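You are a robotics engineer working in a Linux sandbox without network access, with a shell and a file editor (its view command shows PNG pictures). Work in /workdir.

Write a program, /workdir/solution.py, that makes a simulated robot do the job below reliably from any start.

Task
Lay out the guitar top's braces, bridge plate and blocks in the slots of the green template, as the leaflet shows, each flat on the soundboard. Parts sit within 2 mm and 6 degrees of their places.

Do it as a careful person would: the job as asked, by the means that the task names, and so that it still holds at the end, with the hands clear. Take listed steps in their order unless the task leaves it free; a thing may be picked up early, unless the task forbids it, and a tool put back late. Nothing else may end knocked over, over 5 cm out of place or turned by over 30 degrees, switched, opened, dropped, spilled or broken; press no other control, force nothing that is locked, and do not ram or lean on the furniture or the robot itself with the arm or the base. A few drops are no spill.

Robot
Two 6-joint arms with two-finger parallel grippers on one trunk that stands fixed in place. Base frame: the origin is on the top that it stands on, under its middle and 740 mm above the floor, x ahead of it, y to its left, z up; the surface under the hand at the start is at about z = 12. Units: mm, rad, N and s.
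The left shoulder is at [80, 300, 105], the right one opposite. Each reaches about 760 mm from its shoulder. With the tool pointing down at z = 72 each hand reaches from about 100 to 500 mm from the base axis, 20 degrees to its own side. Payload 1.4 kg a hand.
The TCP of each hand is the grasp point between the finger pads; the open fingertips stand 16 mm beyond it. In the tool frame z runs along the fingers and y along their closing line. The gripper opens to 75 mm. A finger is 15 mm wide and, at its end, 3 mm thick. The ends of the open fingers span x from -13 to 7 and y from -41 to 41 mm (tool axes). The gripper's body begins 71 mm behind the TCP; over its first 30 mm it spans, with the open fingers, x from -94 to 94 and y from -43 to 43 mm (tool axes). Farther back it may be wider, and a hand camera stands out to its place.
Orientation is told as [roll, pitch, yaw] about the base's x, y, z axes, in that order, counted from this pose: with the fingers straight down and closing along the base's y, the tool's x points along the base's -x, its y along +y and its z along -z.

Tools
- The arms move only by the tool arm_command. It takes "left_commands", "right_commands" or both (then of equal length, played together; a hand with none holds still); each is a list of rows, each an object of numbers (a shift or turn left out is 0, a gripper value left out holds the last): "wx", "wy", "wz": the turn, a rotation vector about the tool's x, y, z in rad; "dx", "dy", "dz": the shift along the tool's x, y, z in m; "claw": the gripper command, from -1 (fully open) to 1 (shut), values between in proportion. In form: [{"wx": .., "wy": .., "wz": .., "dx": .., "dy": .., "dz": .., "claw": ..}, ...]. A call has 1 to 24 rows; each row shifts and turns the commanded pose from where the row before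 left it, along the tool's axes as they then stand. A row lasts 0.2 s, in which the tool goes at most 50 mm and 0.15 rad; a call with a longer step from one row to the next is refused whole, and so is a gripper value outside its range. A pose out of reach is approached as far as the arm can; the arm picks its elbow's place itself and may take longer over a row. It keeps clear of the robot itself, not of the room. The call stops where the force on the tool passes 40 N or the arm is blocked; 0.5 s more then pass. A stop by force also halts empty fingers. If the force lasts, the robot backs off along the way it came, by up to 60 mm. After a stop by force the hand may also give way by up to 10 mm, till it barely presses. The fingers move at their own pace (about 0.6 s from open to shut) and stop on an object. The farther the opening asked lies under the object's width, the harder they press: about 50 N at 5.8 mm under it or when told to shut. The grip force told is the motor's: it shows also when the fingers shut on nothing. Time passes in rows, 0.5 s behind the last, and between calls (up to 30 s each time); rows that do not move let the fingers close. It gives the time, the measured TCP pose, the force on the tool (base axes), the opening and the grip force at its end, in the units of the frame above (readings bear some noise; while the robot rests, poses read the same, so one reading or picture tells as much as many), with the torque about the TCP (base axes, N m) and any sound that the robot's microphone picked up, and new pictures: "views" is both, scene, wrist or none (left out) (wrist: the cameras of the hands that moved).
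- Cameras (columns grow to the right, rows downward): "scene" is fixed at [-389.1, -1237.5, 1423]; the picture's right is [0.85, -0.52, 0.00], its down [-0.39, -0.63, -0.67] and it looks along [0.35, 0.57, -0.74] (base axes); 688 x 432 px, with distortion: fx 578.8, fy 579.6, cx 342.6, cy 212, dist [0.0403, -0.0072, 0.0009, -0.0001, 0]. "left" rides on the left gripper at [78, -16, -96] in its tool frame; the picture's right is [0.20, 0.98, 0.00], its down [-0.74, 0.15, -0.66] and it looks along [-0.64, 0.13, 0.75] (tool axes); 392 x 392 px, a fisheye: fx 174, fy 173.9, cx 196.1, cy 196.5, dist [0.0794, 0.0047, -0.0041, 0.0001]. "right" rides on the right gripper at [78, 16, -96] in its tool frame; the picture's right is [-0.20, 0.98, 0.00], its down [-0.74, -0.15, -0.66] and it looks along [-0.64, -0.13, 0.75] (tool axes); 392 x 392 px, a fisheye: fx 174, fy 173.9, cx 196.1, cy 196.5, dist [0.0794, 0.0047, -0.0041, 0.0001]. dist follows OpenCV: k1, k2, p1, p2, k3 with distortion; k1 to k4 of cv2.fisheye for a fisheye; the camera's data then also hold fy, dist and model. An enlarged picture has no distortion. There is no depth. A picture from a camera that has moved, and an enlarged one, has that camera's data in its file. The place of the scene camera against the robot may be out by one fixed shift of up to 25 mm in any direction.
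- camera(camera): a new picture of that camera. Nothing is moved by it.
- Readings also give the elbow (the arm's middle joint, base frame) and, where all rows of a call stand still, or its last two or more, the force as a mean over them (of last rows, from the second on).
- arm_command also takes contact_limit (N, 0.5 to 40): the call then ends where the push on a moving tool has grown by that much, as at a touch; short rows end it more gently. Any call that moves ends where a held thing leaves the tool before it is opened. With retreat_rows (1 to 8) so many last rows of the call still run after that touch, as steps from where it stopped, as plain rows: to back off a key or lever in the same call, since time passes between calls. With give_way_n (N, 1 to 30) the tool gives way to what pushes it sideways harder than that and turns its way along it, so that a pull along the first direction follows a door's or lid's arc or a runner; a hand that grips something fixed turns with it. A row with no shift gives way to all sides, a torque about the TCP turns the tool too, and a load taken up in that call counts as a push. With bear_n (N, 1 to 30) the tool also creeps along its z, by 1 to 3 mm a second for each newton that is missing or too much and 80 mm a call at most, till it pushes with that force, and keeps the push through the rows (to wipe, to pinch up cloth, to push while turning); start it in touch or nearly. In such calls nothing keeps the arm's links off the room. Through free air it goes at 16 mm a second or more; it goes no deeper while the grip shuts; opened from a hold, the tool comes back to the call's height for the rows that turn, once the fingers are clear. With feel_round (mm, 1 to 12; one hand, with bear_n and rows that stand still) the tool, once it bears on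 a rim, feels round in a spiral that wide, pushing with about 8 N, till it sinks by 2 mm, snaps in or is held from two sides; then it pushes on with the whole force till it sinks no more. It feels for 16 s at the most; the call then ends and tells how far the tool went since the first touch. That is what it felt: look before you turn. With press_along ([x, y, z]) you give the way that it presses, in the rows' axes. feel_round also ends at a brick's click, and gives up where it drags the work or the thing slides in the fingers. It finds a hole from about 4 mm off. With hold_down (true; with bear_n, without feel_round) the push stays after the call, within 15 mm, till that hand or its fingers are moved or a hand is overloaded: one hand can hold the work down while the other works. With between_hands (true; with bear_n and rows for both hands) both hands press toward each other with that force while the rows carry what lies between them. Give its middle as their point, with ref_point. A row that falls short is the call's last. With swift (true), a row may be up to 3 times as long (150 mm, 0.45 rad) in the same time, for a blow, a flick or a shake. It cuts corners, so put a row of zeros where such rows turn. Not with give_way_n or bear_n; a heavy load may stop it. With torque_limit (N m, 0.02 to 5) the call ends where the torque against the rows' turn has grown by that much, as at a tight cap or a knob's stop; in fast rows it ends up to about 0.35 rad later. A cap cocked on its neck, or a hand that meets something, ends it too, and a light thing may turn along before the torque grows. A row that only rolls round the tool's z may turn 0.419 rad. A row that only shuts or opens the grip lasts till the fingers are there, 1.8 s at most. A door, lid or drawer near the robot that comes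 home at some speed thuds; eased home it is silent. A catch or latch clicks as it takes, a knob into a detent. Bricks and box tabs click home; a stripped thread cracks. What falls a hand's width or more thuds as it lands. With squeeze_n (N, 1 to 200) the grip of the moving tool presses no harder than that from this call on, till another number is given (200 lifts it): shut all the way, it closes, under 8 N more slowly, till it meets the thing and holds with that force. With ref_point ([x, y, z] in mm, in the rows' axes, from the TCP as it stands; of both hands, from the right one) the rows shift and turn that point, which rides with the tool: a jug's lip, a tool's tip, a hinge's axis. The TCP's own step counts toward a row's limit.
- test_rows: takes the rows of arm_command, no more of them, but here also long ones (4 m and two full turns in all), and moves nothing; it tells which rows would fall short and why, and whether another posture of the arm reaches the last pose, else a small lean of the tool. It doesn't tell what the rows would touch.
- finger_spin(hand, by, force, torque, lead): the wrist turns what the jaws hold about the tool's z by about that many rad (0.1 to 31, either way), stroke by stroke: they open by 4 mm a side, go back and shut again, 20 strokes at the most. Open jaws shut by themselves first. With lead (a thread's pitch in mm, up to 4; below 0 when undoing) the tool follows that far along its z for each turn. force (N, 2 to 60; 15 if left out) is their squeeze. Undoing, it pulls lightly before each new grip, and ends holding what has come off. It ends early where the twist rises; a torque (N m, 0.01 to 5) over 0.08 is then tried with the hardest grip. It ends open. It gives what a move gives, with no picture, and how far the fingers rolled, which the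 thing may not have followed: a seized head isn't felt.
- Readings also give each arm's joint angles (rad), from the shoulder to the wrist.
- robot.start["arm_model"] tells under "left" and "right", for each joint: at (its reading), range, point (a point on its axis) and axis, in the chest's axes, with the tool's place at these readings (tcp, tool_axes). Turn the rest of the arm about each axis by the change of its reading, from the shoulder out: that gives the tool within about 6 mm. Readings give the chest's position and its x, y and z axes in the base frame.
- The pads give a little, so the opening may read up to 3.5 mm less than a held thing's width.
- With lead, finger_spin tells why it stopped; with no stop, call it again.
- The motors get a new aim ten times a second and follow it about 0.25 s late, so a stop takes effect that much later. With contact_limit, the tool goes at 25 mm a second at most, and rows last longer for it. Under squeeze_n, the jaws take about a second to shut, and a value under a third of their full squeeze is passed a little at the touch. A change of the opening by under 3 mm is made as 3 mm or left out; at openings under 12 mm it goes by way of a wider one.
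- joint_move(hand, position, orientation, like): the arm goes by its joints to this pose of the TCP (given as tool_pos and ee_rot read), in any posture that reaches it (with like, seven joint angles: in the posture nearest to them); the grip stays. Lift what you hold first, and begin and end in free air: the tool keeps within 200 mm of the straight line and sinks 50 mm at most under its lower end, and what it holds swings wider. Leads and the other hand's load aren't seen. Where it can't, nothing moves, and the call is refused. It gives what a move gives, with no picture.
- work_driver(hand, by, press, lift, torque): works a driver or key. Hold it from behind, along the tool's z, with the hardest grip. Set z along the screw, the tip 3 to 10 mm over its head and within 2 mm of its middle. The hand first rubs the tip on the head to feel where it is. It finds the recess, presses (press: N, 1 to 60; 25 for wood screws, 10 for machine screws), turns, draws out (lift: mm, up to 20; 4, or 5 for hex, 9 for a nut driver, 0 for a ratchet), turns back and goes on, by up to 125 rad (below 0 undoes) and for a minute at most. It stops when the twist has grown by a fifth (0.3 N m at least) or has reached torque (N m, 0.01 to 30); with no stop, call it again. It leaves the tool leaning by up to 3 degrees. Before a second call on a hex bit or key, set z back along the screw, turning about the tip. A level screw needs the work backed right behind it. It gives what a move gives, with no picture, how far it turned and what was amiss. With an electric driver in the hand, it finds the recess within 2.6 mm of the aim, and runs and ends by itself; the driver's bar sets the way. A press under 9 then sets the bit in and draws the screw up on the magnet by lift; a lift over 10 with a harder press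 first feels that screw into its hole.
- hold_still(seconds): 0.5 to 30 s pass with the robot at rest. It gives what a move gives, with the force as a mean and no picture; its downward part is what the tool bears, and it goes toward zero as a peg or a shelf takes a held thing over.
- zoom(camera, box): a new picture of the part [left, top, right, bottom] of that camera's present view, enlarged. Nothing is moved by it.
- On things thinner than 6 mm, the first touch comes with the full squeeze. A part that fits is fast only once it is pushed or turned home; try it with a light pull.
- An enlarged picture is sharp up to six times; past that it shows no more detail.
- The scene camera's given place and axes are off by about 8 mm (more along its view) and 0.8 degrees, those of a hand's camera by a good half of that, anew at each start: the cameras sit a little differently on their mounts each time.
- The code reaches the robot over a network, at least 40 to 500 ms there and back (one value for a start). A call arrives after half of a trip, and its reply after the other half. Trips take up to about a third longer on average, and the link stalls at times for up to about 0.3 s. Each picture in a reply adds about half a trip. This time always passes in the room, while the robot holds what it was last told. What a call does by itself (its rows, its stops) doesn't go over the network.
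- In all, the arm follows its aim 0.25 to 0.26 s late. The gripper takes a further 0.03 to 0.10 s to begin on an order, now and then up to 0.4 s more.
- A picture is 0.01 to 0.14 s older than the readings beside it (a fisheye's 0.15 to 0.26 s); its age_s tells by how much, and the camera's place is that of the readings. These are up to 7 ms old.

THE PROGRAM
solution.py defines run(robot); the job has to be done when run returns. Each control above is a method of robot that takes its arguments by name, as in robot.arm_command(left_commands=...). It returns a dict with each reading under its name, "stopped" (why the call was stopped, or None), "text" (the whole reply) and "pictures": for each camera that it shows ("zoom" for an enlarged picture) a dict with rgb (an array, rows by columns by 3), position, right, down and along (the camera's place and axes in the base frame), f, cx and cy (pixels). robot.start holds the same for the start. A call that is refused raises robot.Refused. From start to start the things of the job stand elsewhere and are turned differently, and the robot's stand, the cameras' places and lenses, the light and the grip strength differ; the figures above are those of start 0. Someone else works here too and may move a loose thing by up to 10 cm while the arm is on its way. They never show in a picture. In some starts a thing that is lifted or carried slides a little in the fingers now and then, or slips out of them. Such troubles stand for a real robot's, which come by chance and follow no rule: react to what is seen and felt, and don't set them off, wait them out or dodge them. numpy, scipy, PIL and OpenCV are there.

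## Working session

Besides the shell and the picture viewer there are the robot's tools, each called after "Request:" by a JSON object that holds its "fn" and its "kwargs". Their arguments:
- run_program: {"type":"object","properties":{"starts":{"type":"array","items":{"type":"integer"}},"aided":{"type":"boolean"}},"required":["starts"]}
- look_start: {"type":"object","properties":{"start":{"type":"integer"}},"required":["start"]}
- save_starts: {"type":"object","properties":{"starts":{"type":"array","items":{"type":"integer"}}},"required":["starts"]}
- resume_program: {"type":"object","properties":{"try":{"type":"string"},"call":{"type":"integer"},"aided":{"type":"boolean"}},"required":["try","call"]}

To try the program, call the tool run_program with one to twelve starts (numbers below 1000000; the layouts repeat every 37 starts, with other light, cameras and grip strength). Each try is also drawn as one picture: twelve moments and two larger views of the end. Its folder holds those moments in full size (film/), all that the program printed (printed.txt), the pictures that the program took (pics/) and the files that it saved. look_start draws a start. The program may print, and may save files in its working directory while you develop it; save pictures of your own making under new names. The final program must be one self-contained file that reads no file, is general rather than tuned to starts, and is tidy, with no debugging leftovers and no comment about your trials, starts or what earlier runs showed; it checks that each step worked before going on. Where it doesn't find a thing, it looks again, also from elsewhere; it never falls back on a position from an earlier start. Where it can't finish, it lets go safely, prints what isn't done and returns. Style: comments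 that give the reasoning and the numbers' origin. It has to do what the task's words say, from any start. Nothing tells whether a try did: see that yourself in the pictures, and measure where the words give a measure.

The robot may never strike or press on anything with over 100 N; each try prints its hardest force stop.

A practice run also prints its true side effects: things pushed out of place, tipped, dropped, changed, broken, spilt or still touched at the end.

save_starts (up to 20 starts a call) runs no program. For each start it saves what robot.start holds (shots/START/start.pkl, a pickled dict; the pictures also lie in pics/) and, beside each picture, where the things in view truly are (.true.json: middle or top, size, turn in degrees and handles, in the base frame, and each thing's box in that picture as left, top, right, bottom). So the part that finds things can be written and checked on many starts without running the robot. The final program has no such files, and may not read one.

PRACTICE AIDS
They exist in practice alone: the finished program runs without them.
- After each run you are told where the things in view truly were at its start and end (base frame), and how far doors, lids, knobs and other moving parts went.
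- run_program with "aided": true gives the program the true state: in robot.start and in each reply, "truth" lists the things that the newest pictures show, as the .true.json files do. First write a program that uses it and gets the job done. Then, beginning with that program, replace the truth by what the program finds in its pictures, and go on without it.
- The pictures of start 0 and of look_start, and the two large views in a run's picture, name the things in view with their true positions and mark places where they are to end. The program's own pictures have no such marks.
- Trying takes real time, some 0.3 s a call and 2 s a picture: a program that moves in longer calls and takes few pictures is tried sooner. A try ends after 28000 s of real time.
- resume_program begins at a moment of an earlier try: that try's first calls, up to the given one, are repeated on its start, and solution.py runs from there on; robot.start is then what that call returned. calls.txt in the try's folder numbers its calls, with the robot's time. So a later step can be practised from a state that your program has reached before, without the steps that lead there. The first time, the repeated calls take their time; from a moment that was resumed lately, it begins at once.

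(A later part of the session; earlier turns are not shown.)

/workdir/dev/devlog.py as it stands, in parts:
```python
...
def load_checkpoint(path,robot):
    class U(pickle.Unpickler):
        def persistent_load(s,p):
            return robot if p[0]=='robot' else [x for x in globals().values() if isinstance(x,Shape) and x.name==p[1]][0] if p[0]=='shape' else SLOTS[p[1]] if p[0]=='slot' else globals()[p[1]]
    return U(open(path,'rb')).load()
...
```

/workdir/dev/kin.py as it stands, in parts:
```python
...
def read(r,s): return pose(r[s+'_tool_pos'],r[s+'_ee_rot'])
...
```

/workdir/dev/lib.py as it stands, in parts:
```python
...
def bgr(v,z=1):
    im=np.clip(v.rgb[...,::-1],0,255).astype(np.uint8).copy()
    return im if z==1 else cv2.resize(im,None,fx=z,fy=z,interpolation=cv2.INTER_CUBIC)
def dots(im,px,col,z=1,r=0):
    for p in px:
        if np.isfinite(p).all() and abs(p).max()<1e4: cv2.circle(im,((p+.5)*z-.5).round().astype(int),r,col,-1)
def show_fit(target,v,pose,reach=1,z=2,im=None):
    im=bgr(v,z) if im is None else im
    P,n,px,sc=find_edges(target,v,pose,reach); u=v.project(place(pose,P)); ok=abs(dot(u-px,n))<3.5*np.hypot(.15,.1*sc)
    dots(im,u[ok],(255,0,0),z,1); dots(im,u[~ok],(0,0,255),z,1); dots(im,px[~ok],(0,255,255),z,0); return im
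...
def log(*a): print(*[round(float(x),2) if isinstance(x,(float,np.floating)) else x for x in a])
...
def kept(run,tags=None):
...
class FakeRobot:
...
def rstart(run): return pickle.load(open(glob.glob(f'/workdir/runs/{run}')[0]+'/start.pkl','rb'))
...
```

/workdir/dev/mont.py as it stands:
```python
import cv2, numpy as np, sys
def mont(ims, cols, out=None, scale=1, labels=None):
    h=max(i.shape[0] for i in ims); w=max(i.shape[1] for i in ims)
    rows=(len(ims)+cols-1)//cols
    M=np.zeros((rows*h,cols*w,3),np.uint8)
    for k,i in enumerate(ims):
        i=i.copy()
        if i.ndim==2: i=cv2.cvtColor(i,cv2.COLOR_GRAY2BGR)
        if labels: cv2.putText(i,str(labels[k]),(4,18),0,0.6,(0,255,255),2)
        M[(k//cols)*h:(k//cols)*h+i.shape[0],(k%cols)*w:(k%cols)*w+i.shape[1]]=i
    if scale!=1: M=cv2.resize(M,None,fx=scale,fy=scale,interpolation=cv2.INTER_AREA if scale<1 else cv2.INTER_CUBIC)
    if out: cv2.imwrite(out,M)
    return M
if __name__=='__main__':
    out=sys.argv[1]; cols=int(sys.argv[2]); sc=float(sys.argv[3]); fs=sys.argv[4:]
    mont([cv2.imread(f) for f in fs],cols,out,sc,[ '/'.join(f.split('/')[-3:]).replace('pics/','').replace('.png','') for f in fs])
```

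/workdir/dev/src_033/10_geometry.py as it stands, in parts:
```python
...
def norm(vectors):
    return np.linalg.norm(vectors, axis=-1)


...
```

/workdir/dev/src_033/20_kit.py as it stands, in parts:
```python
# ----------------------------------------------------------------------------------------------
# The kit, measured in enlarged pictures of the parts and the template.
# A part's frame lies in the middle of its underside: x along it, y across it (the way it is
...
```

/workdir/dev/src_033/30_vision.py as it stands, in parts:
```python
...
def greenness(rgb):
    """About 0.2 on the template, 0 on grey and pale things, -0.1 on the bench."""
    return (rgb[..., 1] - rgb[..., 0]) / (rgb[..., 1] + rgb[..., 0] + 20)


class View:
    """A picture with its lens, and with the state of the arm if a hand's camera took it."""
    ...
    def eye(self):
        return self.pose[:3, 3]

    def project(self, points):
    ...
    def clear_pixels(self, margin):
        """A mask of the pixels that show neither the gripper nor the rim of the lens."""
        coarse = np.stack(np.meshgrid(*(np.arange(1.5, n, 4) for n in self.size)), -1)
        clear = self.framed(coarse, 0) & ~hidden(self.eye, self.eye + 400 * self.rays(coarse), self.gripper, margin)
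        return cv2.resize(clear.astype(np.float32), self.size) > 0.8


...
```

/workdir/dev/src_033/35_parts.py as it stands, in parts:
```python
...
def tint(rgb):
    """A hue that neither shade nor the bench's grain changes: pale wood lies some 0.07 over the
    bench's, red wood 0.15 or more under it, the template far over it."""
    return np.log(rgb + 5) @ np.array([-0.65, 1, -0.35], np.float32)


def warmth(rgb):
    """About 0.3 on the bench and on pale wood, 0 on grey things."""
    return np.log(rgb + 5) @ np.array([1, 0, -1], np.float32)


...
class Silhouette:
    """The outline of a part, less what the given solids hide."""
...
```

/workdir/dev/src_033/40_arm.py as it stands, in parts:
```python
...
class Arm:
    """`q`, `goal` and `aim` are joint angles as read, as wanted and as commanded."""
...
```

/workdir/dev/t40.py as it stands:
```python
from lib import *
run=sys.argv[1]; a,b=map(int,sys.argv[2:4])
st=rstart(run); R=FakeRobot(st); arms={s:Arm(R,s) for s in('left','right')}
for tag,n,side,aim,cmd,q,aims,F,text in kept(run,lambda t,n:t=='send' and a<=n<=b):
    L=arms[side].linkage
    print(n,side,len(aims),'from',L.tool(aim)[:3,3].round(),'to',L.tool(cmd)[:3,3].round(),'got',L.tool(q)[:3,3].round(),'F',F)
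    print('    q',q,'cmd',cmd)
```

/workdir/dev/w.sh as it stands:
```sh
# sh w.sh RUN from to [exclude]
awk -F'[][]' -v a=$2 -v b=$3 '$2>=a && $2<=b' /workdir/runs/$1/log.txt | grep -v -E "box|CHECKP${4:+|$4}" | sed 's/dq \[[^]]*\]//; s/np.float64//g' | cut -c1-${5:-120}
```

View /workdir/view/a.png

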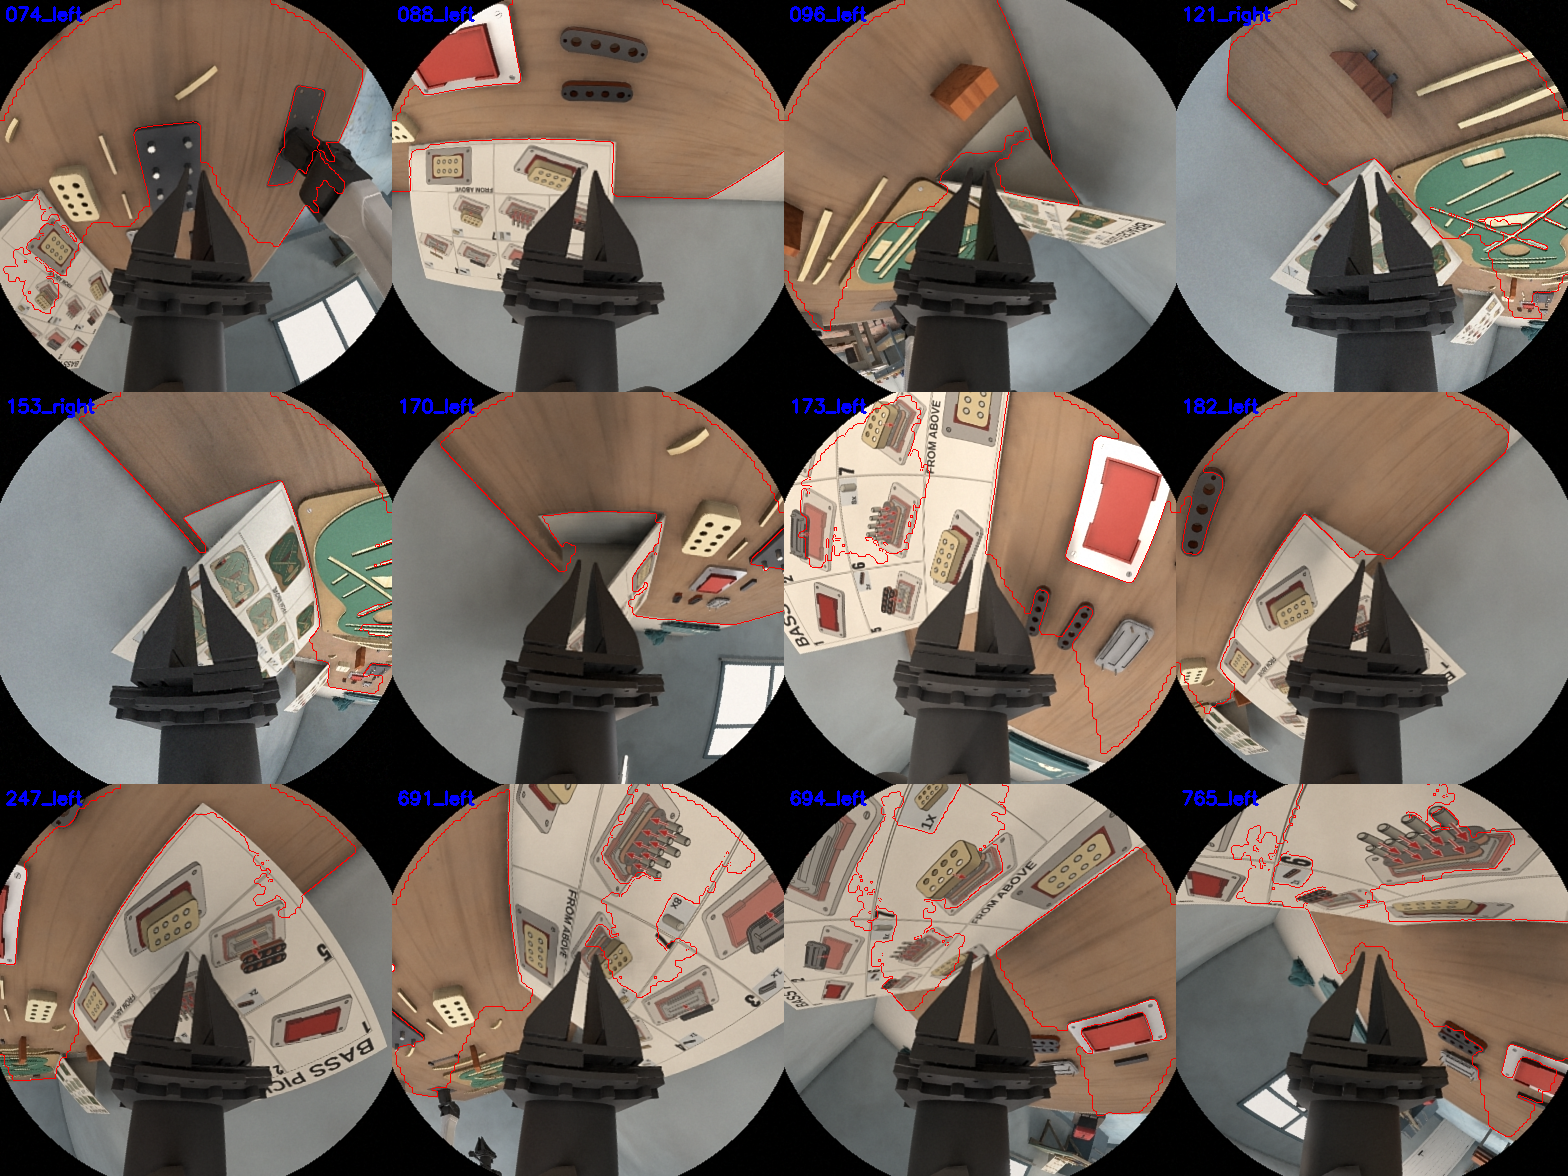

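```bash
cd /workdir/dev && cat > t44.py <<'E'
from lib import *
rows=[]
for d in sorted(glob.glob('/workdir/runs/02[5-9]*')+glob.glob('/workdir/runs/033*')):
    run=d.split('/')[-1]
    try: K=kept(run,['take_in'])
    except Exception as e: continue
    if len(K)<12: continue
    st=rstart(run)
    if st['clock']>1: continue
    for side in('left','right'):
        H=np.zeros(120); us=[]
        for tag,n,v,*_ in K:
            if v.side!=side: continue
            rgb=cv2.GaussianBlur(v.rgb,(0,0),.8); c=v.clear_pixels(3); w=warmth(rgb); h=tint(rgb)
            H+=np.histogram(w[c&(greenness(rgb)<.05)],120,(-.4,.8))[0]
            b=c&(w>.15)&(abs(h+.035)<.055)
            if b.mean()>.1: us.append(np.median(w[b]))
        v=View(st['pictures'][side],Arm(FakeRobot(st),side)); rgb=cv2.GaussianBlur(v.rgb,(0,0),.8); c=v.clear_pixels(3); w=warmth(rgb); h=tint(rgb); b=c&(w>.15)&(abs(h+.035)<.055)
        first=np.median(w[b])
        im=np.full((34,1200,3),255,np.uint8)
        for i,x in enumerate(np.sqrt(H/H.max())): im[33-int(x*32):,i*10:i*10+10]=(200,120,60)
        for val,col in((np.median(us),(0,0,255)),(first,(0,160,0)),(np.log(1.18),(0,0,0))): im[:,int((val+.4)*1000)-1:int((val+.4)*1000)+1]=col
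        cv2.putText(im,run[3:]+side[0],(0,12),0,.4,(0,0,0),1); rows.append(im)
print(len(rows))
if len(rows)%2: rows.append(rows[0]*0)
h=len(rows)//2
cv2.imwrite('/workdir/view/a.png',np.hstack([cv2.resize(np.vstack(r),None,fx=.7,fy=1,interpolation=cv2.INTER_AREA) for r in(rows[:h],rows[h:])]))
E
rm -f ../view/a.png; time python t44.py
```

```text
20
real	0m13.651s
user	0m13.244s
sys	0m0.645s
```

View /workdir/view/a.png

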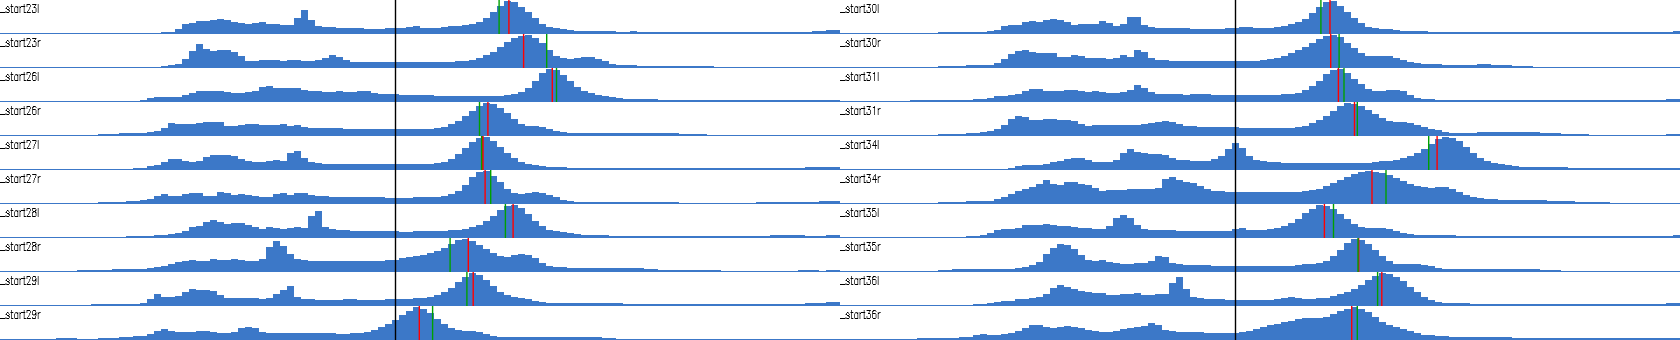

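```bash
cd /workdir/dev && sh w.sh 033_start34 97 160 "glide" 230 | head -30; for r in 033_start29 033_start27; do grep -B1 "far from its aim" ../runs/$r/log.txt | cut -c1-150; done; cat tr.py; cat ../src/30_vision.py | sed -n 1,125p
```

```text
[97] recognise red [627. 13. 20.] 89 [('neck block', 0.2, 1.0, [-2.1, -0.1, 0.0]), ('neck block', 2.03, 0.73, [26.7, 132.1, -87.8]), ('neck block', 3.53, 0.33, [10.4, 89.9, -0.1])]
[110] recognise pale [256. -492. 7.] 149 [('long tone bar', 1.67, 0.78, [4.0, 14.1, -2.5]), ('long tone bar', 1.69, 0.77, [4.8, 10.1, -1.2]), ('long tone bar', 1.46, 0.77, [17.1, 106.0, 0.7])]
[113] recognise pale [292. -536. 7.] 171 []
[116] recognise pale [248. -605. 7.] 58 [('long finger brace', 0.19, 1.0, [3.5, -0.2, -0.1]), ('maple spacer', 1.58, 0.76, [0.1, 90.0, 0.2]), ('maple spacer', 2.3, 0.64, [-5.1, 0.2, 0.2])]
[119] recognise pale [118. -497. 7.] 108 [('short tone bar', 1.51, 0.82, [3.2, -6.1, 4.3]), ('short tone bar', 1.82, 0.77, [6.2, 0.1, -0.0]), ('short tone bar', 1.93, 0.71, [22.8, 146.4, 5.8])]
[122] recognise red [410. -601. 20.] 107 [('bridge plate', 0.65, 0.96, [11.3, -0.6, 0.7]), ('bridge plate', 0.66, 0.96, [11.5, -0.4, -0.0])]
[125] recognise pale [368. -689. 7.] 41 [('short finger brace', 0.25, 1.0, [4.0, 0.4, -0.1]), ('short finger brace', 2.03, 0.71, [7.1, 89.7, -0.2])]
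[129] recognise pale [175. -748. 7.] 131 []
[247] track bridge plate 0.98 54 [-0.7 -0.3 1. -0. 0.2 -0.1] z 11.05
[248] stop the hand is far from its aim
[248] SETBACK the right arm was stopped: the hand is far from its aim
from lib import *
# python tr.py run call call ... : tracked fits
ims=[]
for a in sys.argv[1:]:
    if not a.isdigit(): run=a; continue
    K=kept(run,lambda t,n:t=='track' and n==int(a))
    if K:
        _,n,v,sh,p0,f,sol=K[-1]; ims.append(show_fit(Silhouette(sh,sol),v,f.pose,1,1))
    else: ims.append(cv2.imread(glob.glob(f'/workdir/runs/{run}/my/{int(a):03d}_*')[0]))
mont(ims,min(4,len(ims)),'../view/a.png')


# ----------------------------------------------------------------------------------------------
# Pictures, and fitting a model's edges to them
# ----------------------------------------------------------------------------------------------

FINGERTIP_Z = 16.0  # the fingertips' place along the tool's z
FINGERTIP_X = (-5.0, 7.0)  # the span of their flat end
# A finger's cross-sections, from pictures of it: tool z, tool x of its back edge, its thickness.
FINGER_SECTIONS = np.array([(FINGERTIP_Z, FINGERTIP_X[0], 3), (-14, -37, 8), (-40, -85, 20), (-56, -94, 26)])


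def hull_planes(points):
    return np.unique(ConvexHull(points).equations.round(6), axis=0)


def moved_planes(planes, pose):
    return planes @ inverse(pose)


FINGER_PIECES = [hull_planes([(x, y, z) for z, back, thick in pair for x in (back, FINGERTIP_X[1]) for y in (0, thick)])
                 for pair in zip(FINGER_SECTIONS, FINGER_SECTIONS[1:])]
GRIPPER_BODY = hull_planes(list(itertools.product((-94, 7), (-50, 50), (-56, -260))))


def gripper_solids(tool, opening):
    """The gripper as convex pieces, each given by its planes in the base frame."""
    solids = [moved_planes(GRIPPER_BODY, tool)]
    for side in (-1, 1):
        finger = tool @ np.diag([1, side, 1, 1]) @ shift(y=opening / 2)
        solids += [moved_planes(piece, finger) for piece in FINGER_PIECES]
    return solids


def hidden(eye, points, solids, margin):
    """Which points lie behind or in one of the convex solids, these being grown by the margin."""
    result = np.zeros(points.shape[:-1], bool)
    for planes in solids:
        at_eye = planes[:, :3] @ eye + planes[:, 3] - margin
        fall = at_eye - (points @ planes[:, :3].T + planes[:, 3] - margin)
        crossing = at_eye / np.where(fall == 0, 1e-9, fall)
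        result |= np.where(fall >= 0, crossing, 0).max(-1) < np.minimum(np.where(fall < 0, crossing, 1).min(-1), 1)
    return result


def sample(image, pixels, outside=0.0):
    flat = np.ascontiguousarray(pixels.reshape(len(pixels), -1, 2), np.float32)
    values = cv2.remap(image, flat, None, cv2.INTER_LINEAR, borderValue=(outside,) * 4)
    return values.reshape(pixels.shape[:-1] + image.shape[2:])


def greenness(rgb):
    """About 0.2 on the template, 0 on grey and pale things, -0.1 on the bench."""
    return (rgb[..., 1] - rgb[..., 0]) / (rgb[..., 1] + rgb[..., 0] + 20)


class View:
    """A picture with its lens, and with the state of the arm if a hand's camera took it."""

    def __init__(self, picture, arm=None):
        self.rgb = picture["rgb"].astype(np.float32)
        self.size = np.array(self.rgb.shape[1::-1])
        self.focal = np.array([picture["f"], picture.get("fy", picture["f"])])
        self.centre = np.array([picture["cx"], picture["cy"]])
        self.lens, self.dist = picture.get("model"), picture.get("dist")
        self.pose = frame(np.transpose([picture[axis] for axis in ("right", "down", "along")]), picture["position"])
        self.gripper = []
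        self.correction = None  # the motion that has put the template in its known place, if one has
        self.number = picture.get("number")  #DEV
        if arm is not None:
            self.side, self.q, self.opening = arm.side, arm.q, arm.opening
            self.anchor(arm)

    def anchor(self, arm):
        """Set the camera's pose by the arm's present calibration."""
        self.tool = arm.frames(self.q)[-1]
        self.pose = self.tool @ arm.mount
        self.gripper = gripper_solids(self.tool, self.opening)

    def correct(self, motion):
        if motion is not None:
            self.pose, self.gripper = motion @ self.pose, [moved_planes(solid, motion) for solid in self.gripper]
            self.correction = motion

    @property
    def eye(self):
        return self.pose[:3, 3]

    def project(self, points):
        local = (points - self.eye) @ self.pose[:3, :3]
        if self.lens == "fisheye":
            radius = norm(local[..., :2]) + 1e-9
            angle = np.arctan2(radius, local[..., 2])
            bent = angle * np.polyval([*self.dist[::-1], 1], np.minimum(angle ** 2, 2))
            plane = local[..., :2] * (bent / radius)[..., None]
        else:
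            plane = local[..., :2] / np.maximum(local[..., 2:], 1e-3)
            if self.lens is not None:  # the tangential terms come to under half a pixel
                square = np.minimum(dot(plane, plane), 2)[..., None]
                plane = plane * (1 + square * (self.dist[0] + square * self.dist[1]))
        return plane * self.focal + self.centre

    def rays(self, pixels):
        plane = (pixels - self.centre) / self.focal
        radius = norm(plane)[..., None] + 1e-9
        angles = np.linspace(0, 1.35, 400)
        probes = place(self.pose, np.c_[np.sin(angles), 0 * angles, np.cos(angles)])
        angle = np.interp(radius, (self.project(probes)[:, 0] - self.centre[0]) / self.focal[0], angles)
        return np.concatenate([plane / radius * np.sin(angle), np.cos(angle)], -1) @ self.pose[:3, :3].T

    def on_level(self, pixels, z):
        """Where the pixels' rays meet a level plane."""
        rays = self.rays(pixels)
        return self.eye + rays * ((z - self.eye[2]) / np.minimum(rays[..., 2:], -0.02))

    def framed(self, pixels, border=3):
        inside = ((pixels > border) & (pixels < self.size - 1 - border)).all(-1)
        if self.lens == "fisheye":  # its image circle is 1.2 focal lengths in radius
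            inside &= norm(pixels - self.centre) < 1.2 * self.focal[0] - border
        return inside

    def shows(self, points, solids=(), margin=1.5):
        return self.framed(self.project(points)) & ~hidden(self.eye, points, [*self.gripper, *solids], margin)

    def clear_pixels(self, margin):
```

```bash
cd /workdir/dev && cat > t45.py <<'E'
from lib import *
run=sys.argv[1]; ns=list(map(int,sys.argv[2:])); ims=[]
for n in ns:
    for _,_,v,pts in kept(run,lambda t,m:t=='take_in' and m==n-1):
        im=bgr(v)
        for i,(w,p) in enumerate(pts): dots(im,v.project(p),[(255,0,0),(0,0,255),(0,255,0),(255,0,255),(0,255,255),(255,255,0)][i%6])
        ims.append(im)
    for _,_,v,pts,wood,found,mask,floor,sol in kept(run,lambda t,m:t=='recognise' and m==n):
        im=bgr(v); dots(im,v.project(pts),(255,0,255))
        if found: show_fit(Silhouette(found[0][0],sol),v,found[0][1],1,1,im)
        ims.append(im)
mont(ims,4,'../view/a.png')
E
rm -f ../view/a.png; python t45.py 033_start34 110 119; python t40.py 033_start29 247 250;  python t40.py 033_start27 247 250 | head -0; grep -h "stop " ../runs/033_start27/log.txt | cut -c1-200
# statistics of the accepted fits
grep -h "recognise" ../runs/033*/log.txt | grep -v "\[\]" | sed -E "s/.*\[\('([a-z ]+)', ([0-9.]+), ([0-9.]+).*/\3 \2 \1/" | sort -n | awk '$1<0.93' | tr '\n' ';'
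```

```text
248 right 4 from [ 414. -606.   35.] to [ 412. -609.   27.] got [ 398. -594.   31.] F [ 1.1 -0.9  1.7]
    q [-0.79  0.88  0.71  1.54  0.01 -0.76] cmd [-0.79  0.9   0.68  1.49 -0.   -0.78]
249 right 4 from [ 398. -594.   31.] to [ 398. -594.   31.] got [ 398. -594.   31.] F [ 1.12 -1.05  2.07]
    q [-0.79  0.88  0.71  1.54  0.01 -0.76] cmd [-0.79  0.88  0.71  1.54  0.01 -0.76]
250 right 3 from [ 398. -594.   31.] to [ 398. -594.   31.] got [ 399. -594.   31.] F [ 0.37 -0.65  2.07]
    q [-0.78  0.87  0.71  1.54  0.01 -0.76] cmd [-0.79  0.88  0.71  1.54  0.01 -0.76]
0.34 3.37 bridge plate;0.34 3.44 bridge plate;0.34 3.44 bridge plate;0.34 3.45 bridge plate;0.34 3.46 bridge plate;0.36 3.29 end block;0.36 3.42 bridge plate;0.37 3.31 neck block;0.37 3.33 neck block;0.37 3.37 neck block;0.59 2.32 lower cross brace;0.6 2.31 lower cross brace;0.65 2.21 bridge plate;0.66 2.08 long finger brace;0.66 2.25 bridge plate;0.67 2.07 bridge plate;0.68 1.99 bridge plate;0.7 2.05 bridge plate;0.73 1.68 transverse bar;0.74 1.46 long finger brace;0.74 1.66 lower cross brace;0.75 1.63 bridge plate;0.76 1.39 flat brace;0.76 1.5 maple spacer;0.77 1.47 short tone bar;0.77 1.52 flat brace;0.77 1.6 lower cross brace;0.78 1.34 long finger brace;0.78 1.6 lower cross brace;0.78 1.67 long tone bar;0.79 1.21 long finger brace;0.79 1.44 flat brace;0.8 1.33 lower cross brace;0.81 1.19 flat brace;0.81 1.19 flat brace;0.81 1.21 flat brace;0.81 1.24 flat brace;0.81 1.25 flat brace;0.81 1.25 flat brace;0.82 1.1 maple spacer;0.82 1.11 maple spacer;0.82 1.33 lower cross brace;0.82 1.51 short tone bar;0.83 1.1 transverse bar;0.83 1.16 flat brace;0.83 1.2 flat brace;0.83 1.23 flat brace;0.83 1.26 flat brace;0.84 1.11 lower cross brace;0.84 1.24 flat brace;0.84 1.24 lower cross brace;0.84 1.49 bridge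 plate;0.85 0.97 end block;0.85 1.07 lower cross brace;0.85 1.14 flat brace;0.85 1.44 end block;0.86 0.97 maple spacer;0.86 1.01 maple spacer;0.86 1.09 flat brace;0.86 1.09 flat brace;0.86 1.12 flat brace;0.86 1.12 long tone bar;0.86 1.15 flat brace;0.87 0.96 short tone bar;0.87 1.08 flat brace;0.87 1.08 short finger brace;0.87 1.1 lower cross brace;0.87 1.16 lower cross brace;0.88 0.83 maple spacer;0.89 1.16 flat brace;0.89 1.38 bridge plate;0.9 0.96 lower cross brace;0.9 1.03 bridge plate;0.9 1.05 lower cross brace;0.91 0.76 long tone bar;0.91 0.84 lower cross brace;0.91 0.89 long tone bar;0.91 1.1 long tone bar;0.92 0.65 maple spacer;0.92 0.66 end block;0.92 0.75 maple spacer;0.92 0.75 maple spacer;0.92 0.78 bridge plate;0.92 0.78 lower cross brace;0.92 0.88 bridge plate;0.92 0.88 lower cross brace;0.92 0.89 lower cross brace;0.92 1.06 short finger brace;Exception ignored on flushing sys.stdout:
BrokenPipeError: [Errno 32] Broken pipe
```

View /workdir/view/a.png

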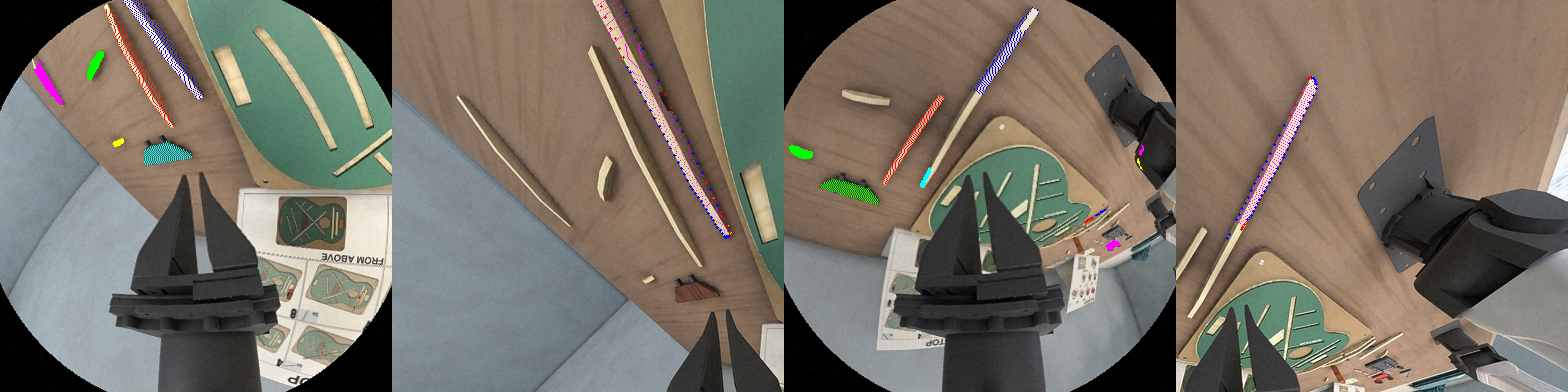

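```bash
cd /workdir/dev && sed -n 96,111p ../runs/033_start34/calls.txt | tr '\n' ';'; cat > t46.py <<'E'
from lib import *
run=sys.argv[1]; a,b=map(int,sys.argv[2:4]); ims=[]
for _,n,v,pts in kept(run,lambda t,m:t=='take_in' and a<=m<=b):
    im=bgr(v); print(n,v.eye.round(),v.q)
    for i,(w,p) in enumerate(pts): dots(im,v.project(p),[(255,0,0),(0,0,255),(0,255,0),(255,0,255),(0,255,255),(255,255,0)][i%6])
    ims.append(im)
    f=glob.glob(f'/workdir/runs/{run}/my/{n+1:03d}_zoom*')
    if f: ims.append(cv2.imread(f[0]))
mont(ims,4,'../view/a.png')
E
rm -f ../view/a.png; python t46.py 033_start34 98 113; sh w.sh 033_start29 238 256 "" 150
```

```text
96 191.7 s camera;97 192.3 s zoom;98 198.9 s arm_command;99 201.6 s arm_command;100 206.8 s arm_command;101 207.0 s camera;102 212.8 s arm_command;103 213.0 s camera;104 216.0 s arm_command;105 216.2 s camera;106 219.4 s arm_command;107 219.6 s camera;108 223.7 s arm_command;109 223.8 s camera;110 224.5 s zoom;111 230.0 s arm_command;101 [ 424. -159.  205.] [ 0.11  0.35  1.15  1.13 -0.09 -0.9 ]
103 [ 432. -280.  184.] [0.26 0.46 1.05 1.12 0.   0.82]
105 [ 402. -307.  197.] [ 0.19  0.43  1.07  1.18 -0.17  0.67]
107 [ 394. -395.  201.] [-0.11  0.42  1.02  1.19  0.    0.63]
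109 [ 310. -380.  180.] [-0.24  0.33  1.28  1.31 -0.47  0.04]
112 [ 309. -419.  211.] [-0.65  0.19  1.25  1.47 -0.41 -0.65]
[242] settle [-4.85 3.96 2.53 -1.07 -0.85 0.03]
[244] settle [-5.78 5.25 0.25 -1.17 -1.54 0.1 ]
[245] track bridge plate 1.0 73 [-0.6 1.4 -0.4 -0. -0.3 -0.7] z 10.03
[246] glide off [-11.1 11.1 1.4]  F [7. -6.01 0.68]
[247] track bridge plate 0.98 54 [-0.7 -0.3 1. -0. 0.2 -0.1] z 11.05
[248] stop the hand is far from its aim
[248] SETBACK the right arm was stopped: the hand is far from its aim
[249] glide off [0. -0.1 -0.1]  F [1.12 -1.05 2.07]
[251] explore [400. -600. 0.]
[253] sight right 0.95 165 [0.88 1.32 -1.17 -0.14 -0.15 -0.31]
[255] sight right 0.0 0 [0. 0. 0. 0. 0. -0.]
[256] recognise red [398. -597. 20.] 106 [('bridge plate', 1.49, 0.84, [9.9, 4.4, -0.4]), ('bridge plate', 1.5, 0.84, [13.9, 175.7, 0.2]), ('bridge pl
[256] ===== 1 bridge plate [400.2 -604.8 9.9 4.4 -0.4 89. ]
```

View /workdir/view/a.png

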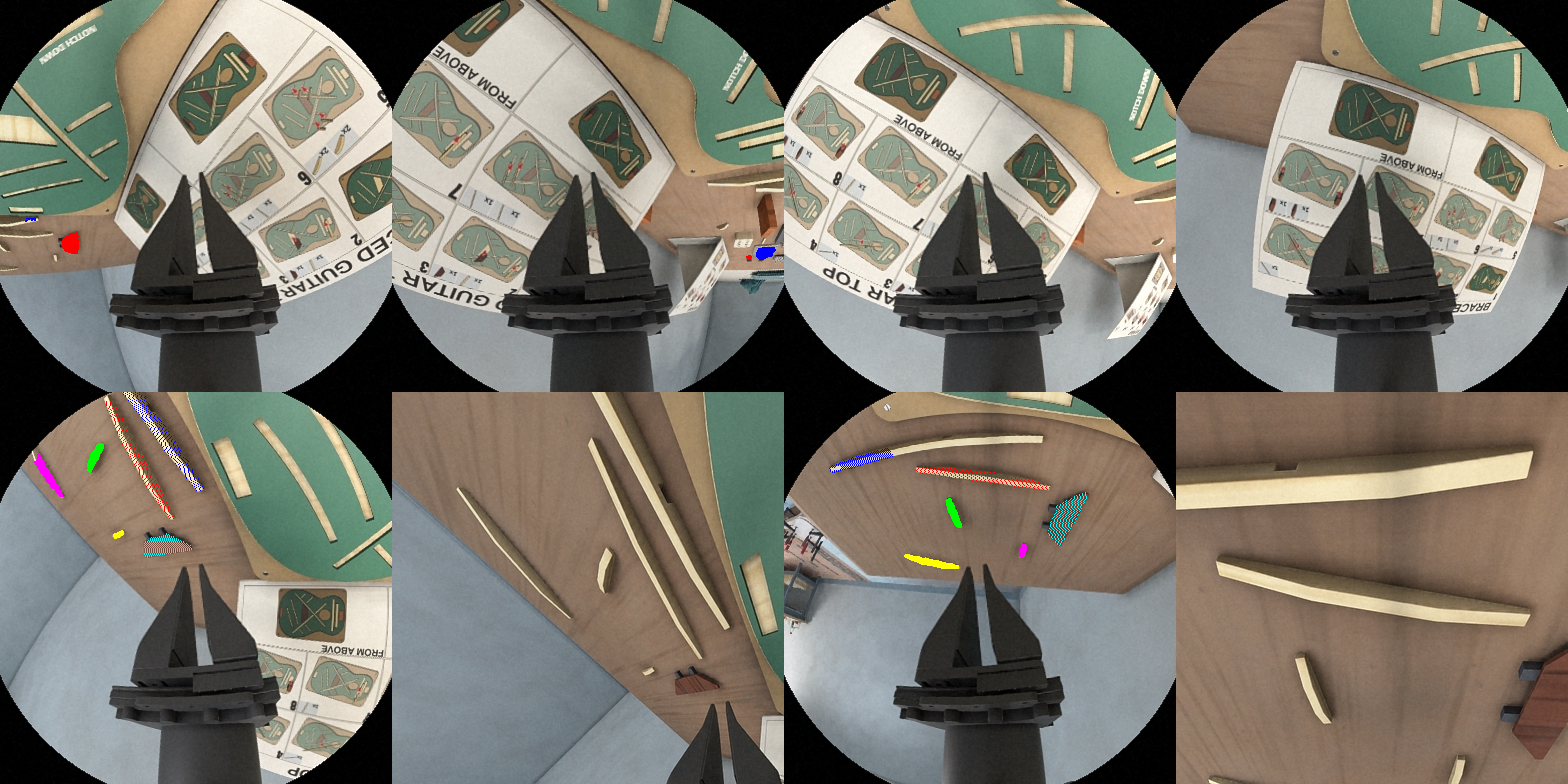

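```bash
cd /workdir/dev && sed -i 's/^run=/np.set_printoptions(precision=3)\nrun=/' t40.py; python t40.py 033_start29 238 258; sh w.sh 033_start29 256 275 "" 150; python - <<'E'
from lib import *
st=rstart('033_start29'); a=Arm(FakeRobot(st),'right'); print(a.linkage.low,a.linkage.high)
print(kept('033_start29',lambda t,n:t=='send' and n==244)[0][-1])
E
sed -n 110,188p ../src/10_geometry.py
```

```text
239 right 3 from [ 248. -648.  134.] to [ 248. -648.  134.] got [ 245. -647.  131.] F [ 2.5  -3.04  1.18]
    q [-0.935  0.302  1.24   1.501 -0.096  1.93 ] cmd [-0.935  0.302  1.233  1.498 -0.09   1.938]
240 right 24 from [ 248. -648.  134.] to [ 410. -601.   74.] got [ 413. -609.   73.] F [ 3.3 -4.  -0.1]
    q [-0.781  0.916  0.459  1.665  0.002 -0.713] cmd [-0.78   0.913  0.461  1.698  0.013 -0.73 ]
241 right 4 from [ 410. -601.   74.] to [ 413. -601.   73.] got [ 417. -608.   74.] F [-0.52 -0.03  0.09]
    q [-0.78   0.915  0.457  1.663  0.008 -0.759] cmd [-0.778  0.922  0.449  1.701  0.014 -0.769]
242 right 12 from [ 413. -601.   73.] to [ 413. -604.   73.] got [ 417. -609.   71.] F [-2.8  3.2 -2.7]
    q [-0.781  0.922  0.454  1.663  0.009 -0.76 ] cmd [-0.779  0.92   0.452  1.691  0.005 -0.761]
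243 right 6 from [ 417. -609.   71.] to [ 411. -603.   75.] got [ 418. -609.   74.] F [-0.94  0.31 -2.4 ]
    q [-0.776  0.915  0.455  1.659 -0.001 -0.762] cmd [-0.778  0.917  0.45   1.7   -0.004 -0.769]
244 right 12 from [ 411. -603.   75.] to [ 413. -604.   73.] got [ 418. -610.   74.] F [-4.1  3.7 -3. ]
    q [-0.778  0.918  0.452  1.659  0.002 -0.764] cmd [-0.779  0.92   0.451  1.692  0.005 -0.761]
246 right 9 from [ 418. -610.   74.] to [ 414. -606.   35.] got [ 400. -594.   34.] F [ 7.   -6.01  0.68]
    q [-0.785  0.881  0.684  1.559  0.009 -0.761] cmd [-0.786  0.892  0.658  1.508  0.019 -0.775]
248 right 4 from [ 414. -606.   35.] to [ 412. -609.   27.] got [ 398. -594.   31.] F [ 1.1 -0.9  1.7]
    q [-0.786  0.875  0.707  1.543  0.006 -0.764] cmd [-0.786  0.898  0.676  1.487 -0.001 -0.777]
249 right 4 from [ 398. -594.   31.] to [ 398. -594.   31.] got [ 398. -594.   31.] F [ 1.12 -1.05  2.07]
    q [-0.786  0.876  0.707  1.543  0.006 -0.764] cmd [-0.786  0.875  0.707  1.543  0.006 -0.764]
250 right 3 from [ 398. -594.   31.] to [ 398. -594.   31.] got [ 399. -594.   31.] F [ 0.37 -0.65  2.07]
    q [-0.784  0.875  0.707  1.542  0.006 -0.764] cmd [-0.786  0.875  0.707  1.543  0.006 -0.764]
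251 right 8 from [ 398. -594.   31.] to [ 399. -593.   66.] got [ 407. -600.   64.] F [-6.83  6.68 -2.69]
    q [-0.781  0.903  0.519  1.668  0.006 -0.766] cmd [-0.783  0.904  0.517  1.712  0.007 -0.759]
252 right 17 from [ 399. -593.   66.] to [ 340. -608.  163.] got [ 340. -608.  159.] F [ 3.06 -4.03  1.83]
    q [-0.972  0.357  1.069  1.566  0.097 -1.928] cmd [-0.976  0.36   1.049  1.582  0.112 -1.926]
254 right 21 from [ 340. -608.  163.] to [ 361. -677.  134.] got [ 361. -679.  134.] F [-2.07  5.2  -1.52]
    q [-1.065  0.8    0.498  1.54   0.441 -0.234] cmd [-1.07   0.818  0.47   1.567  0.465 -0.21 ]
257 left 1 from [105. 468. 289.] to [105. 468. 289.] got [104. 469. 288.] F [ 0.33  0.09 -0.15]
    q [ 1.31  -0.555  1.358  1.68   0.005 -0.002] cmd [ 1.302 -0.553  1.348  1.689  0.009  0.008]
258 right 22 from [ 361. -677.  134.] to [ 209. -712.  142.] got [ 211. -712.  141.] F [ 1.61 -4.13  0.73]
    q [-1.351  0.53   0.875  1.63   0.086 -1.746] cmd [-1.356  0.544  0.845  1.659  0.084 -1.743]
[256] recognise red [398. -597. 20.] 106 [('bridge plate', 1.49, 0.84, [9.9, 4.4, -0.4]), ('bridge plate', 1.5, 0.84, [13.9, 175.7, 0.2]), ('bridge pl
[256] ===== 1 bridge plate [400.2 -604.8 9.9 4.4 -0.4 89. ]
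[257] plan relay bridge plate inf 3.38 right True 0.09 0.17 34.0 [270. -710. 0. 0. 0. 39.9]
[262] settle [-0.16 -0.25 4.69 0.49 -0.1 0.64]
[264] settle [-1.67 1.49 -2.21 -0.44 -0.4 0.08]
[265] track bridge plate 0.93 68 [0.8 -2.6 0. -3.4 0.7 -0.4] z 9.76
[266] glide off [0. -0.4 -2.2]  F [6.88 -4.83 0.72]
[267] track bridge plate 1.0 73 [-0.3 1.6 0.1 -0.7 -0.2 -0.1] z 9.93
[268] glide off [-0.5 -0.5 -1.4]  F [6.4 -4.4 1.4]
[269] glide off [-0.9 -0. -3. ]  F [-1.6 1.9 -0.8]
[270] glide off [-0.5 -0.5 -1.2]  F [2.9 -2.9 0.5]
[271] glide off [-0.5 -0.7 -0.8]  F [3.6 -1.6 1.6]
[272] glide off [-0.8 -0.8 -0.3]  F [-1.7 2.9 -0.2]
[273] glide off [-0.5 -0.8 -0.5]  F [2.9 -1.4 1.7]
[274] glide off [-0.4 -0.3 -0.3]  F [2.3 -2. 1.9]
[275] glide off [-0.8 -0.8 0.1]  F [-4.7 3.2 1.3]
[-2.58 -1.54  0.3  -1.3  -1.54 -2.06] [3.02 2.06 2.81 1.78 1.54 2.06]
clock: 540.4
left_tool_pos: [104.1, 469.3, 287.8]
left_ee_rot: [0.009, -0.66, 1.305]
left_ft_force: [0.3, 0.2, 0.1]
left_torque: [0.0, 0.01, -0.02]
left_width: 21.8
left_grip_force: 0.1
left_joint angles: [-1.309, -0.555, 0.0, 1.599, 1.438, 1.578, -0.002]
left_elbow: [29.0, 185.0, 328.9]
right_tool_pos: [418.0, -609.7, 73.6]
right_ee_rot: [0.079, -0.08, -1.545]
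right_ft_force: [-4.1, 3.7, -3.0]
right_torque: [-0.29, -0.29, -0.03]
right_width: 46.7
right_grip_force: 0.1
right_joint angles: [-0.778, 0.92, 0.0, 0.688, 1.421, 1.571, 0.763]
right_elbow: [223.8, -461.0, 265.1]
right joints allow a turn about the tool's z of: [1.222, -0.349]
chest position: [0.1, 0.0, 105.1]
chest axes: [[1.0, 0.0, 0.0], [0.0, 1.0, 0.0], [0.0, 0.0, 1.0]]

def box_distance(points, pose, low, high):
    """Distance from a box given in the axes of a pose; below zero inside it."""
    local = place(inverse(pose), points)
    beyond = np.maximum(low - local, local - high)
    return norm(np.maximum(beyond, 0)) + np.minimum(beyond.max(-1), 0)


class Linkage:
    """Closed-form kinematics of one arm, with its lengths and ranges from the robot's arm_model.

    The six angles are: azimuth, three bends in the arm's upright plane, the hand's sideways
    lean and its spin. The last two axes meet in one point, the wrist, which lies in that plane.
    """

    def __init__(self, model, chest):
        real = [i for i, (low, high) in enumerate(model["range"]) if high > low]
        points = place(chest, model["point"])[real]
        axes = np.array(model["axis"])[real] @ chest[:3, :3].T
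        tool = chest @ frame(np.transpose(model["tool_axes"]), model["tcp"])
        wrist = points[5] + axes[5] * dot(points[4] - points[5], axes[5])
        self.foot = np.array([*points[0, :2], 0.0])
        self.shoulder = shift(norm(points[1, :2] - points[0, :2]), 0, points[1, 2])
        self.lengths = norm(np.diff([*points[1:4], wrist], axis=0))
        self.wrist_in_tool = place(inverse(tool), wrist)
        angles = self.solve(tool)
        sense = np.sign(dot(self.jacobian(angles)[3:].T, axes))
        spans = np.array(model["range"])[real] - np.array(model["at"])[real, None]
        self.low, self.high = np.sort(angles[:, None] + sense[:, None] * spans).T
        self.low[2] = 0.3  # a nearly straight elbow steers badly

    def frames(self, q):
        """The frames at the foot, shoulder, elbow, forearm's end, wrist and TCP."""
        q = np.asarray(q, float)
        foot = shift(*self.foot) @ turn(2, q[..., 0])
        shoulder = foot @ self.shoulder @ turn(1, q[..., 1])
        elbow = shoulder @ shift(z=self.lengths[0]) @ turn(1, q[..., 2])
        forearm = elbow @ shift(z=self.lengths[1]) @ turn(1, q[..., 3] - np.pi)
        wrist = forearm @ shift(z=-self.lengths[2]) @ turn(0, q[..., 4])
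        tool = wrist @ turn(2, q[..., 5]) @ TOOL_DOWN @ shift(*-self.wrist_in_tool)
        return foot, shoulder, elbow, forearm, wrist, tool

    def tool(self, q):
        return self.frames(q)[-1]

    def jacobian(self, q):
        """Shift of the TCP and turn of the tool (base axes) for each joint's turn."""
        frames = self.frames(q)
        columns = []
        for link, axis in ((0, 2), (1, 1), (2, 1), (3, 1), (4, 0), (4, 2)):
            direction = frames[link][:3, axis]
            columns.append([*np.cross(direction, frames[-1][:3, 3] - frames[link][:3, 3]), *direction])
        return np.transpose(columns)

    def solve(self, tool):
        """Joint angles for tool poses; for those out of reach the elbow comes out straight."""
        wrist = tool[..., :3, 3] + tool[..., :3, :3] @ self.wrist_in_tool - self.foot
        azimuth = np.arctan2(wrist[..., 1], wrist[..., 0])
        hand = turn(2, -azimuth) @ tool @ TOOL_DOWN
        pitch = np.arctan2(hand[..., 0, 2], hand[..., 2, 2])
        lean = -np.arcsin(np.clip(hand[..., 1, 2], -1, 1))
        spin = np.arctan2(hand[..., 1, 0], hand[..., 1, 1])
        upper, fore, last = self.lengths
        out = norm(wrist[..., :2]) + last * np.sin(pitch) - self.shoulder[0, 3]
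        up = wrist[..., 2] + last * np.cos(pitch) - self.shoulder[2, 3]
        cosine = (out ** 2 + up ** 2 - upper ** 2 - fore ** 2) / (2 * upper * fore)
        elbow = np.arccos(np.clip(cosine, -1, 1))
        shoulder = np.arctan2(out, up) - np.arctan2(fore * np.sin(elbow), upper + fore * np.cos(elbow))
        return np.stack([azimuth, shoulder, elbow, np.pi + pitch - shoulder - elbow, lean, spin], -1)

    def sag(self, q):
        """How far the joints give, unread, under the hand's weight: in proportion to its lever."""
        upper, fore, last = np.moveaxis(np.sin(np.cumsum(q[..., 1:4], -1)) * (self.lengths + (0, 0, 56)), -1, 0)
        levers = [0 * last, upper + fore + last, fore + last, last, -56 * np.sin(q[..., 4]), 0 * last]
        return np.stack(levers, -1) * [0, 3e-5, 3e-5, 8e-5, 24e-5, 0]  # rad per mm, measured with the cameras

    def room(self, q):
        """The angle left to the nearest limit."""
        return np.minimum(q - self.low, self.high - q).min(-1)
```

```bash
cd /workdir/dev && cat > t47.py <<'E'
from lib import *
np.set_printoptions(precision=3)
for d in sorted(glob.glob('/workdir/runs/033*')):
    run=d.split('/')[-1]; K=kept(run,['send'])
    cp=open(d+'/cp/index.txt').read().split('\n')[-2].split()[0]
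    job=load_checkpoint(f'{d}/cp/{cp}.pkl',FakeRobot(None))[0]
    for arm in job.arms:
        S=[(n,cmd,q) for _,n,side,aim,cmd,q,aims,F,text in K if side==arm.side and len(aims)>1 and norm(aims[-1]-aims[-2])<1e-9]
        n,cmd,q=map(np.array,zip(*S)); hi=cmd[:,3]>1.67
        bad=hi&(cmd[:,3]-q[:,3]>.028)
        print(run[4:],arm.side[0],'zero',arm.zero[3:],'max q4',q[:,3].max().round(3),'maxcmd',cmd[:,3].max().round(3),'n',hi.sum(),'lag',np.median((cmd-q)[hi,3]).round(3),'bad',bad.sum(),n[bad][:6],q[bad,5][:4].round(1))
E
python t47.py
```

```text
start23 l zero [ 0.037  0.018 -0.025] max q4 1.715 maxcmd 1.725 n 7 lag -0.001 bad 0 [] []
start23 r zero [-0.009 -0.011 -0.031] max q4 1.72 maxcmd 1.725 n 68 lag 0.009 bad 0 [] []
start26 l zero [-0.048  0.027  0.021] max q4 1.699 maxcmd 1.703 n 12 lag 0.0 bad 0 [] []
start26 r zero [ 0.019 -0.011  0.001] max q4 1.717 maxcmd 1.725 n 35 lag 0.007 bad 0 [] []
start27 l zero [-0.033 -0.024 -0.031] max q4 1.714 maxcmd 1.714 n 18 lag 0.0 bad 0 [] []
start27 r zero [ 0.054 -0.034 -0.062] max q4 1.727 maxcmd 1.724 n 71 lag 0.005 bad 0 [] []
start28 l zero [-0.009 -0.005  0.045] max q4 1.72 maxcmd 1.725 n 13 lag 0.005 bad 0 [] []
start28 r zero [ 0.03  -0.025  0.014] max q4 1.724 maxcmd 1.735 n 41 lag 0.004 bad 0 [] []
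start29 l zero [-0.018 -0.016  0.019] max q4 1.692 maxcmd 1.7 n 14 lag 0.003 bad 0 [] []
start29 r zero [ 0.065 -0.009 -0.025] max q4 1.719 maxcmd 1.759 n 45 lag 0.008 bad 9 [241 242 243 244 251 577] [-0.8 -0.8 -0.8 -0.8]
start30 l zero [-0.067  0.007 -0.014] max q4 1.718 maxcmd 1.719 n 17 lag 0.001 bad 0 [] []
start30 r zero [0.035 0.002 0.012] max q4 1.724 maxcmd 1.749 n 39 lag 0.005 bad 1 [206] [-0.9]
start31 l zero [-0.054 -0.002 -0.043] max q4 1.732 maxcmd 1.725 n 81 lag 0.001 bad 0 [] []
start31 r zero [ 0.006 -0.009  0.011] max q4 1.726 maxcmd 1.738 n 81 lag 0.008 bad 11 [1220 1223 1239 1266 1269 1482] [-0.4 -0.4 -0.4 -0.4]
start34 l zero [ 0.04   0.021 -0.   ] max q4 1.72 maxcmd 1.724 n 21 lag 0.002 bad 0 [] []
start34 r zero [ 0.036  0.006 -0.043] max q4 1.723 maxcmd 1.725 n 78 lag 0.005 bad 0 [] []
start35 l zero [-0.076 -0.026  0.053] max q4 1.737 maxcmd 1.732 n 50 lag 0.003 bad 0 [] []
start35 r zero [-0.019 -0.01   0.026] max q4 1.722 maxcmd 1.719 n 26 lag 0.0 bad 0 [] []
start36 l zero [-0.014  0.034  0.003] max q4 1.691 maxcmd 1.689 n 12 lag 0.005 bad 0 [] []
start36 r zero [-0.038  0.011 -0.024] max q4 1.718 maxcmd 1.724 n 56 lag 0.005 bad 0 [] []
```

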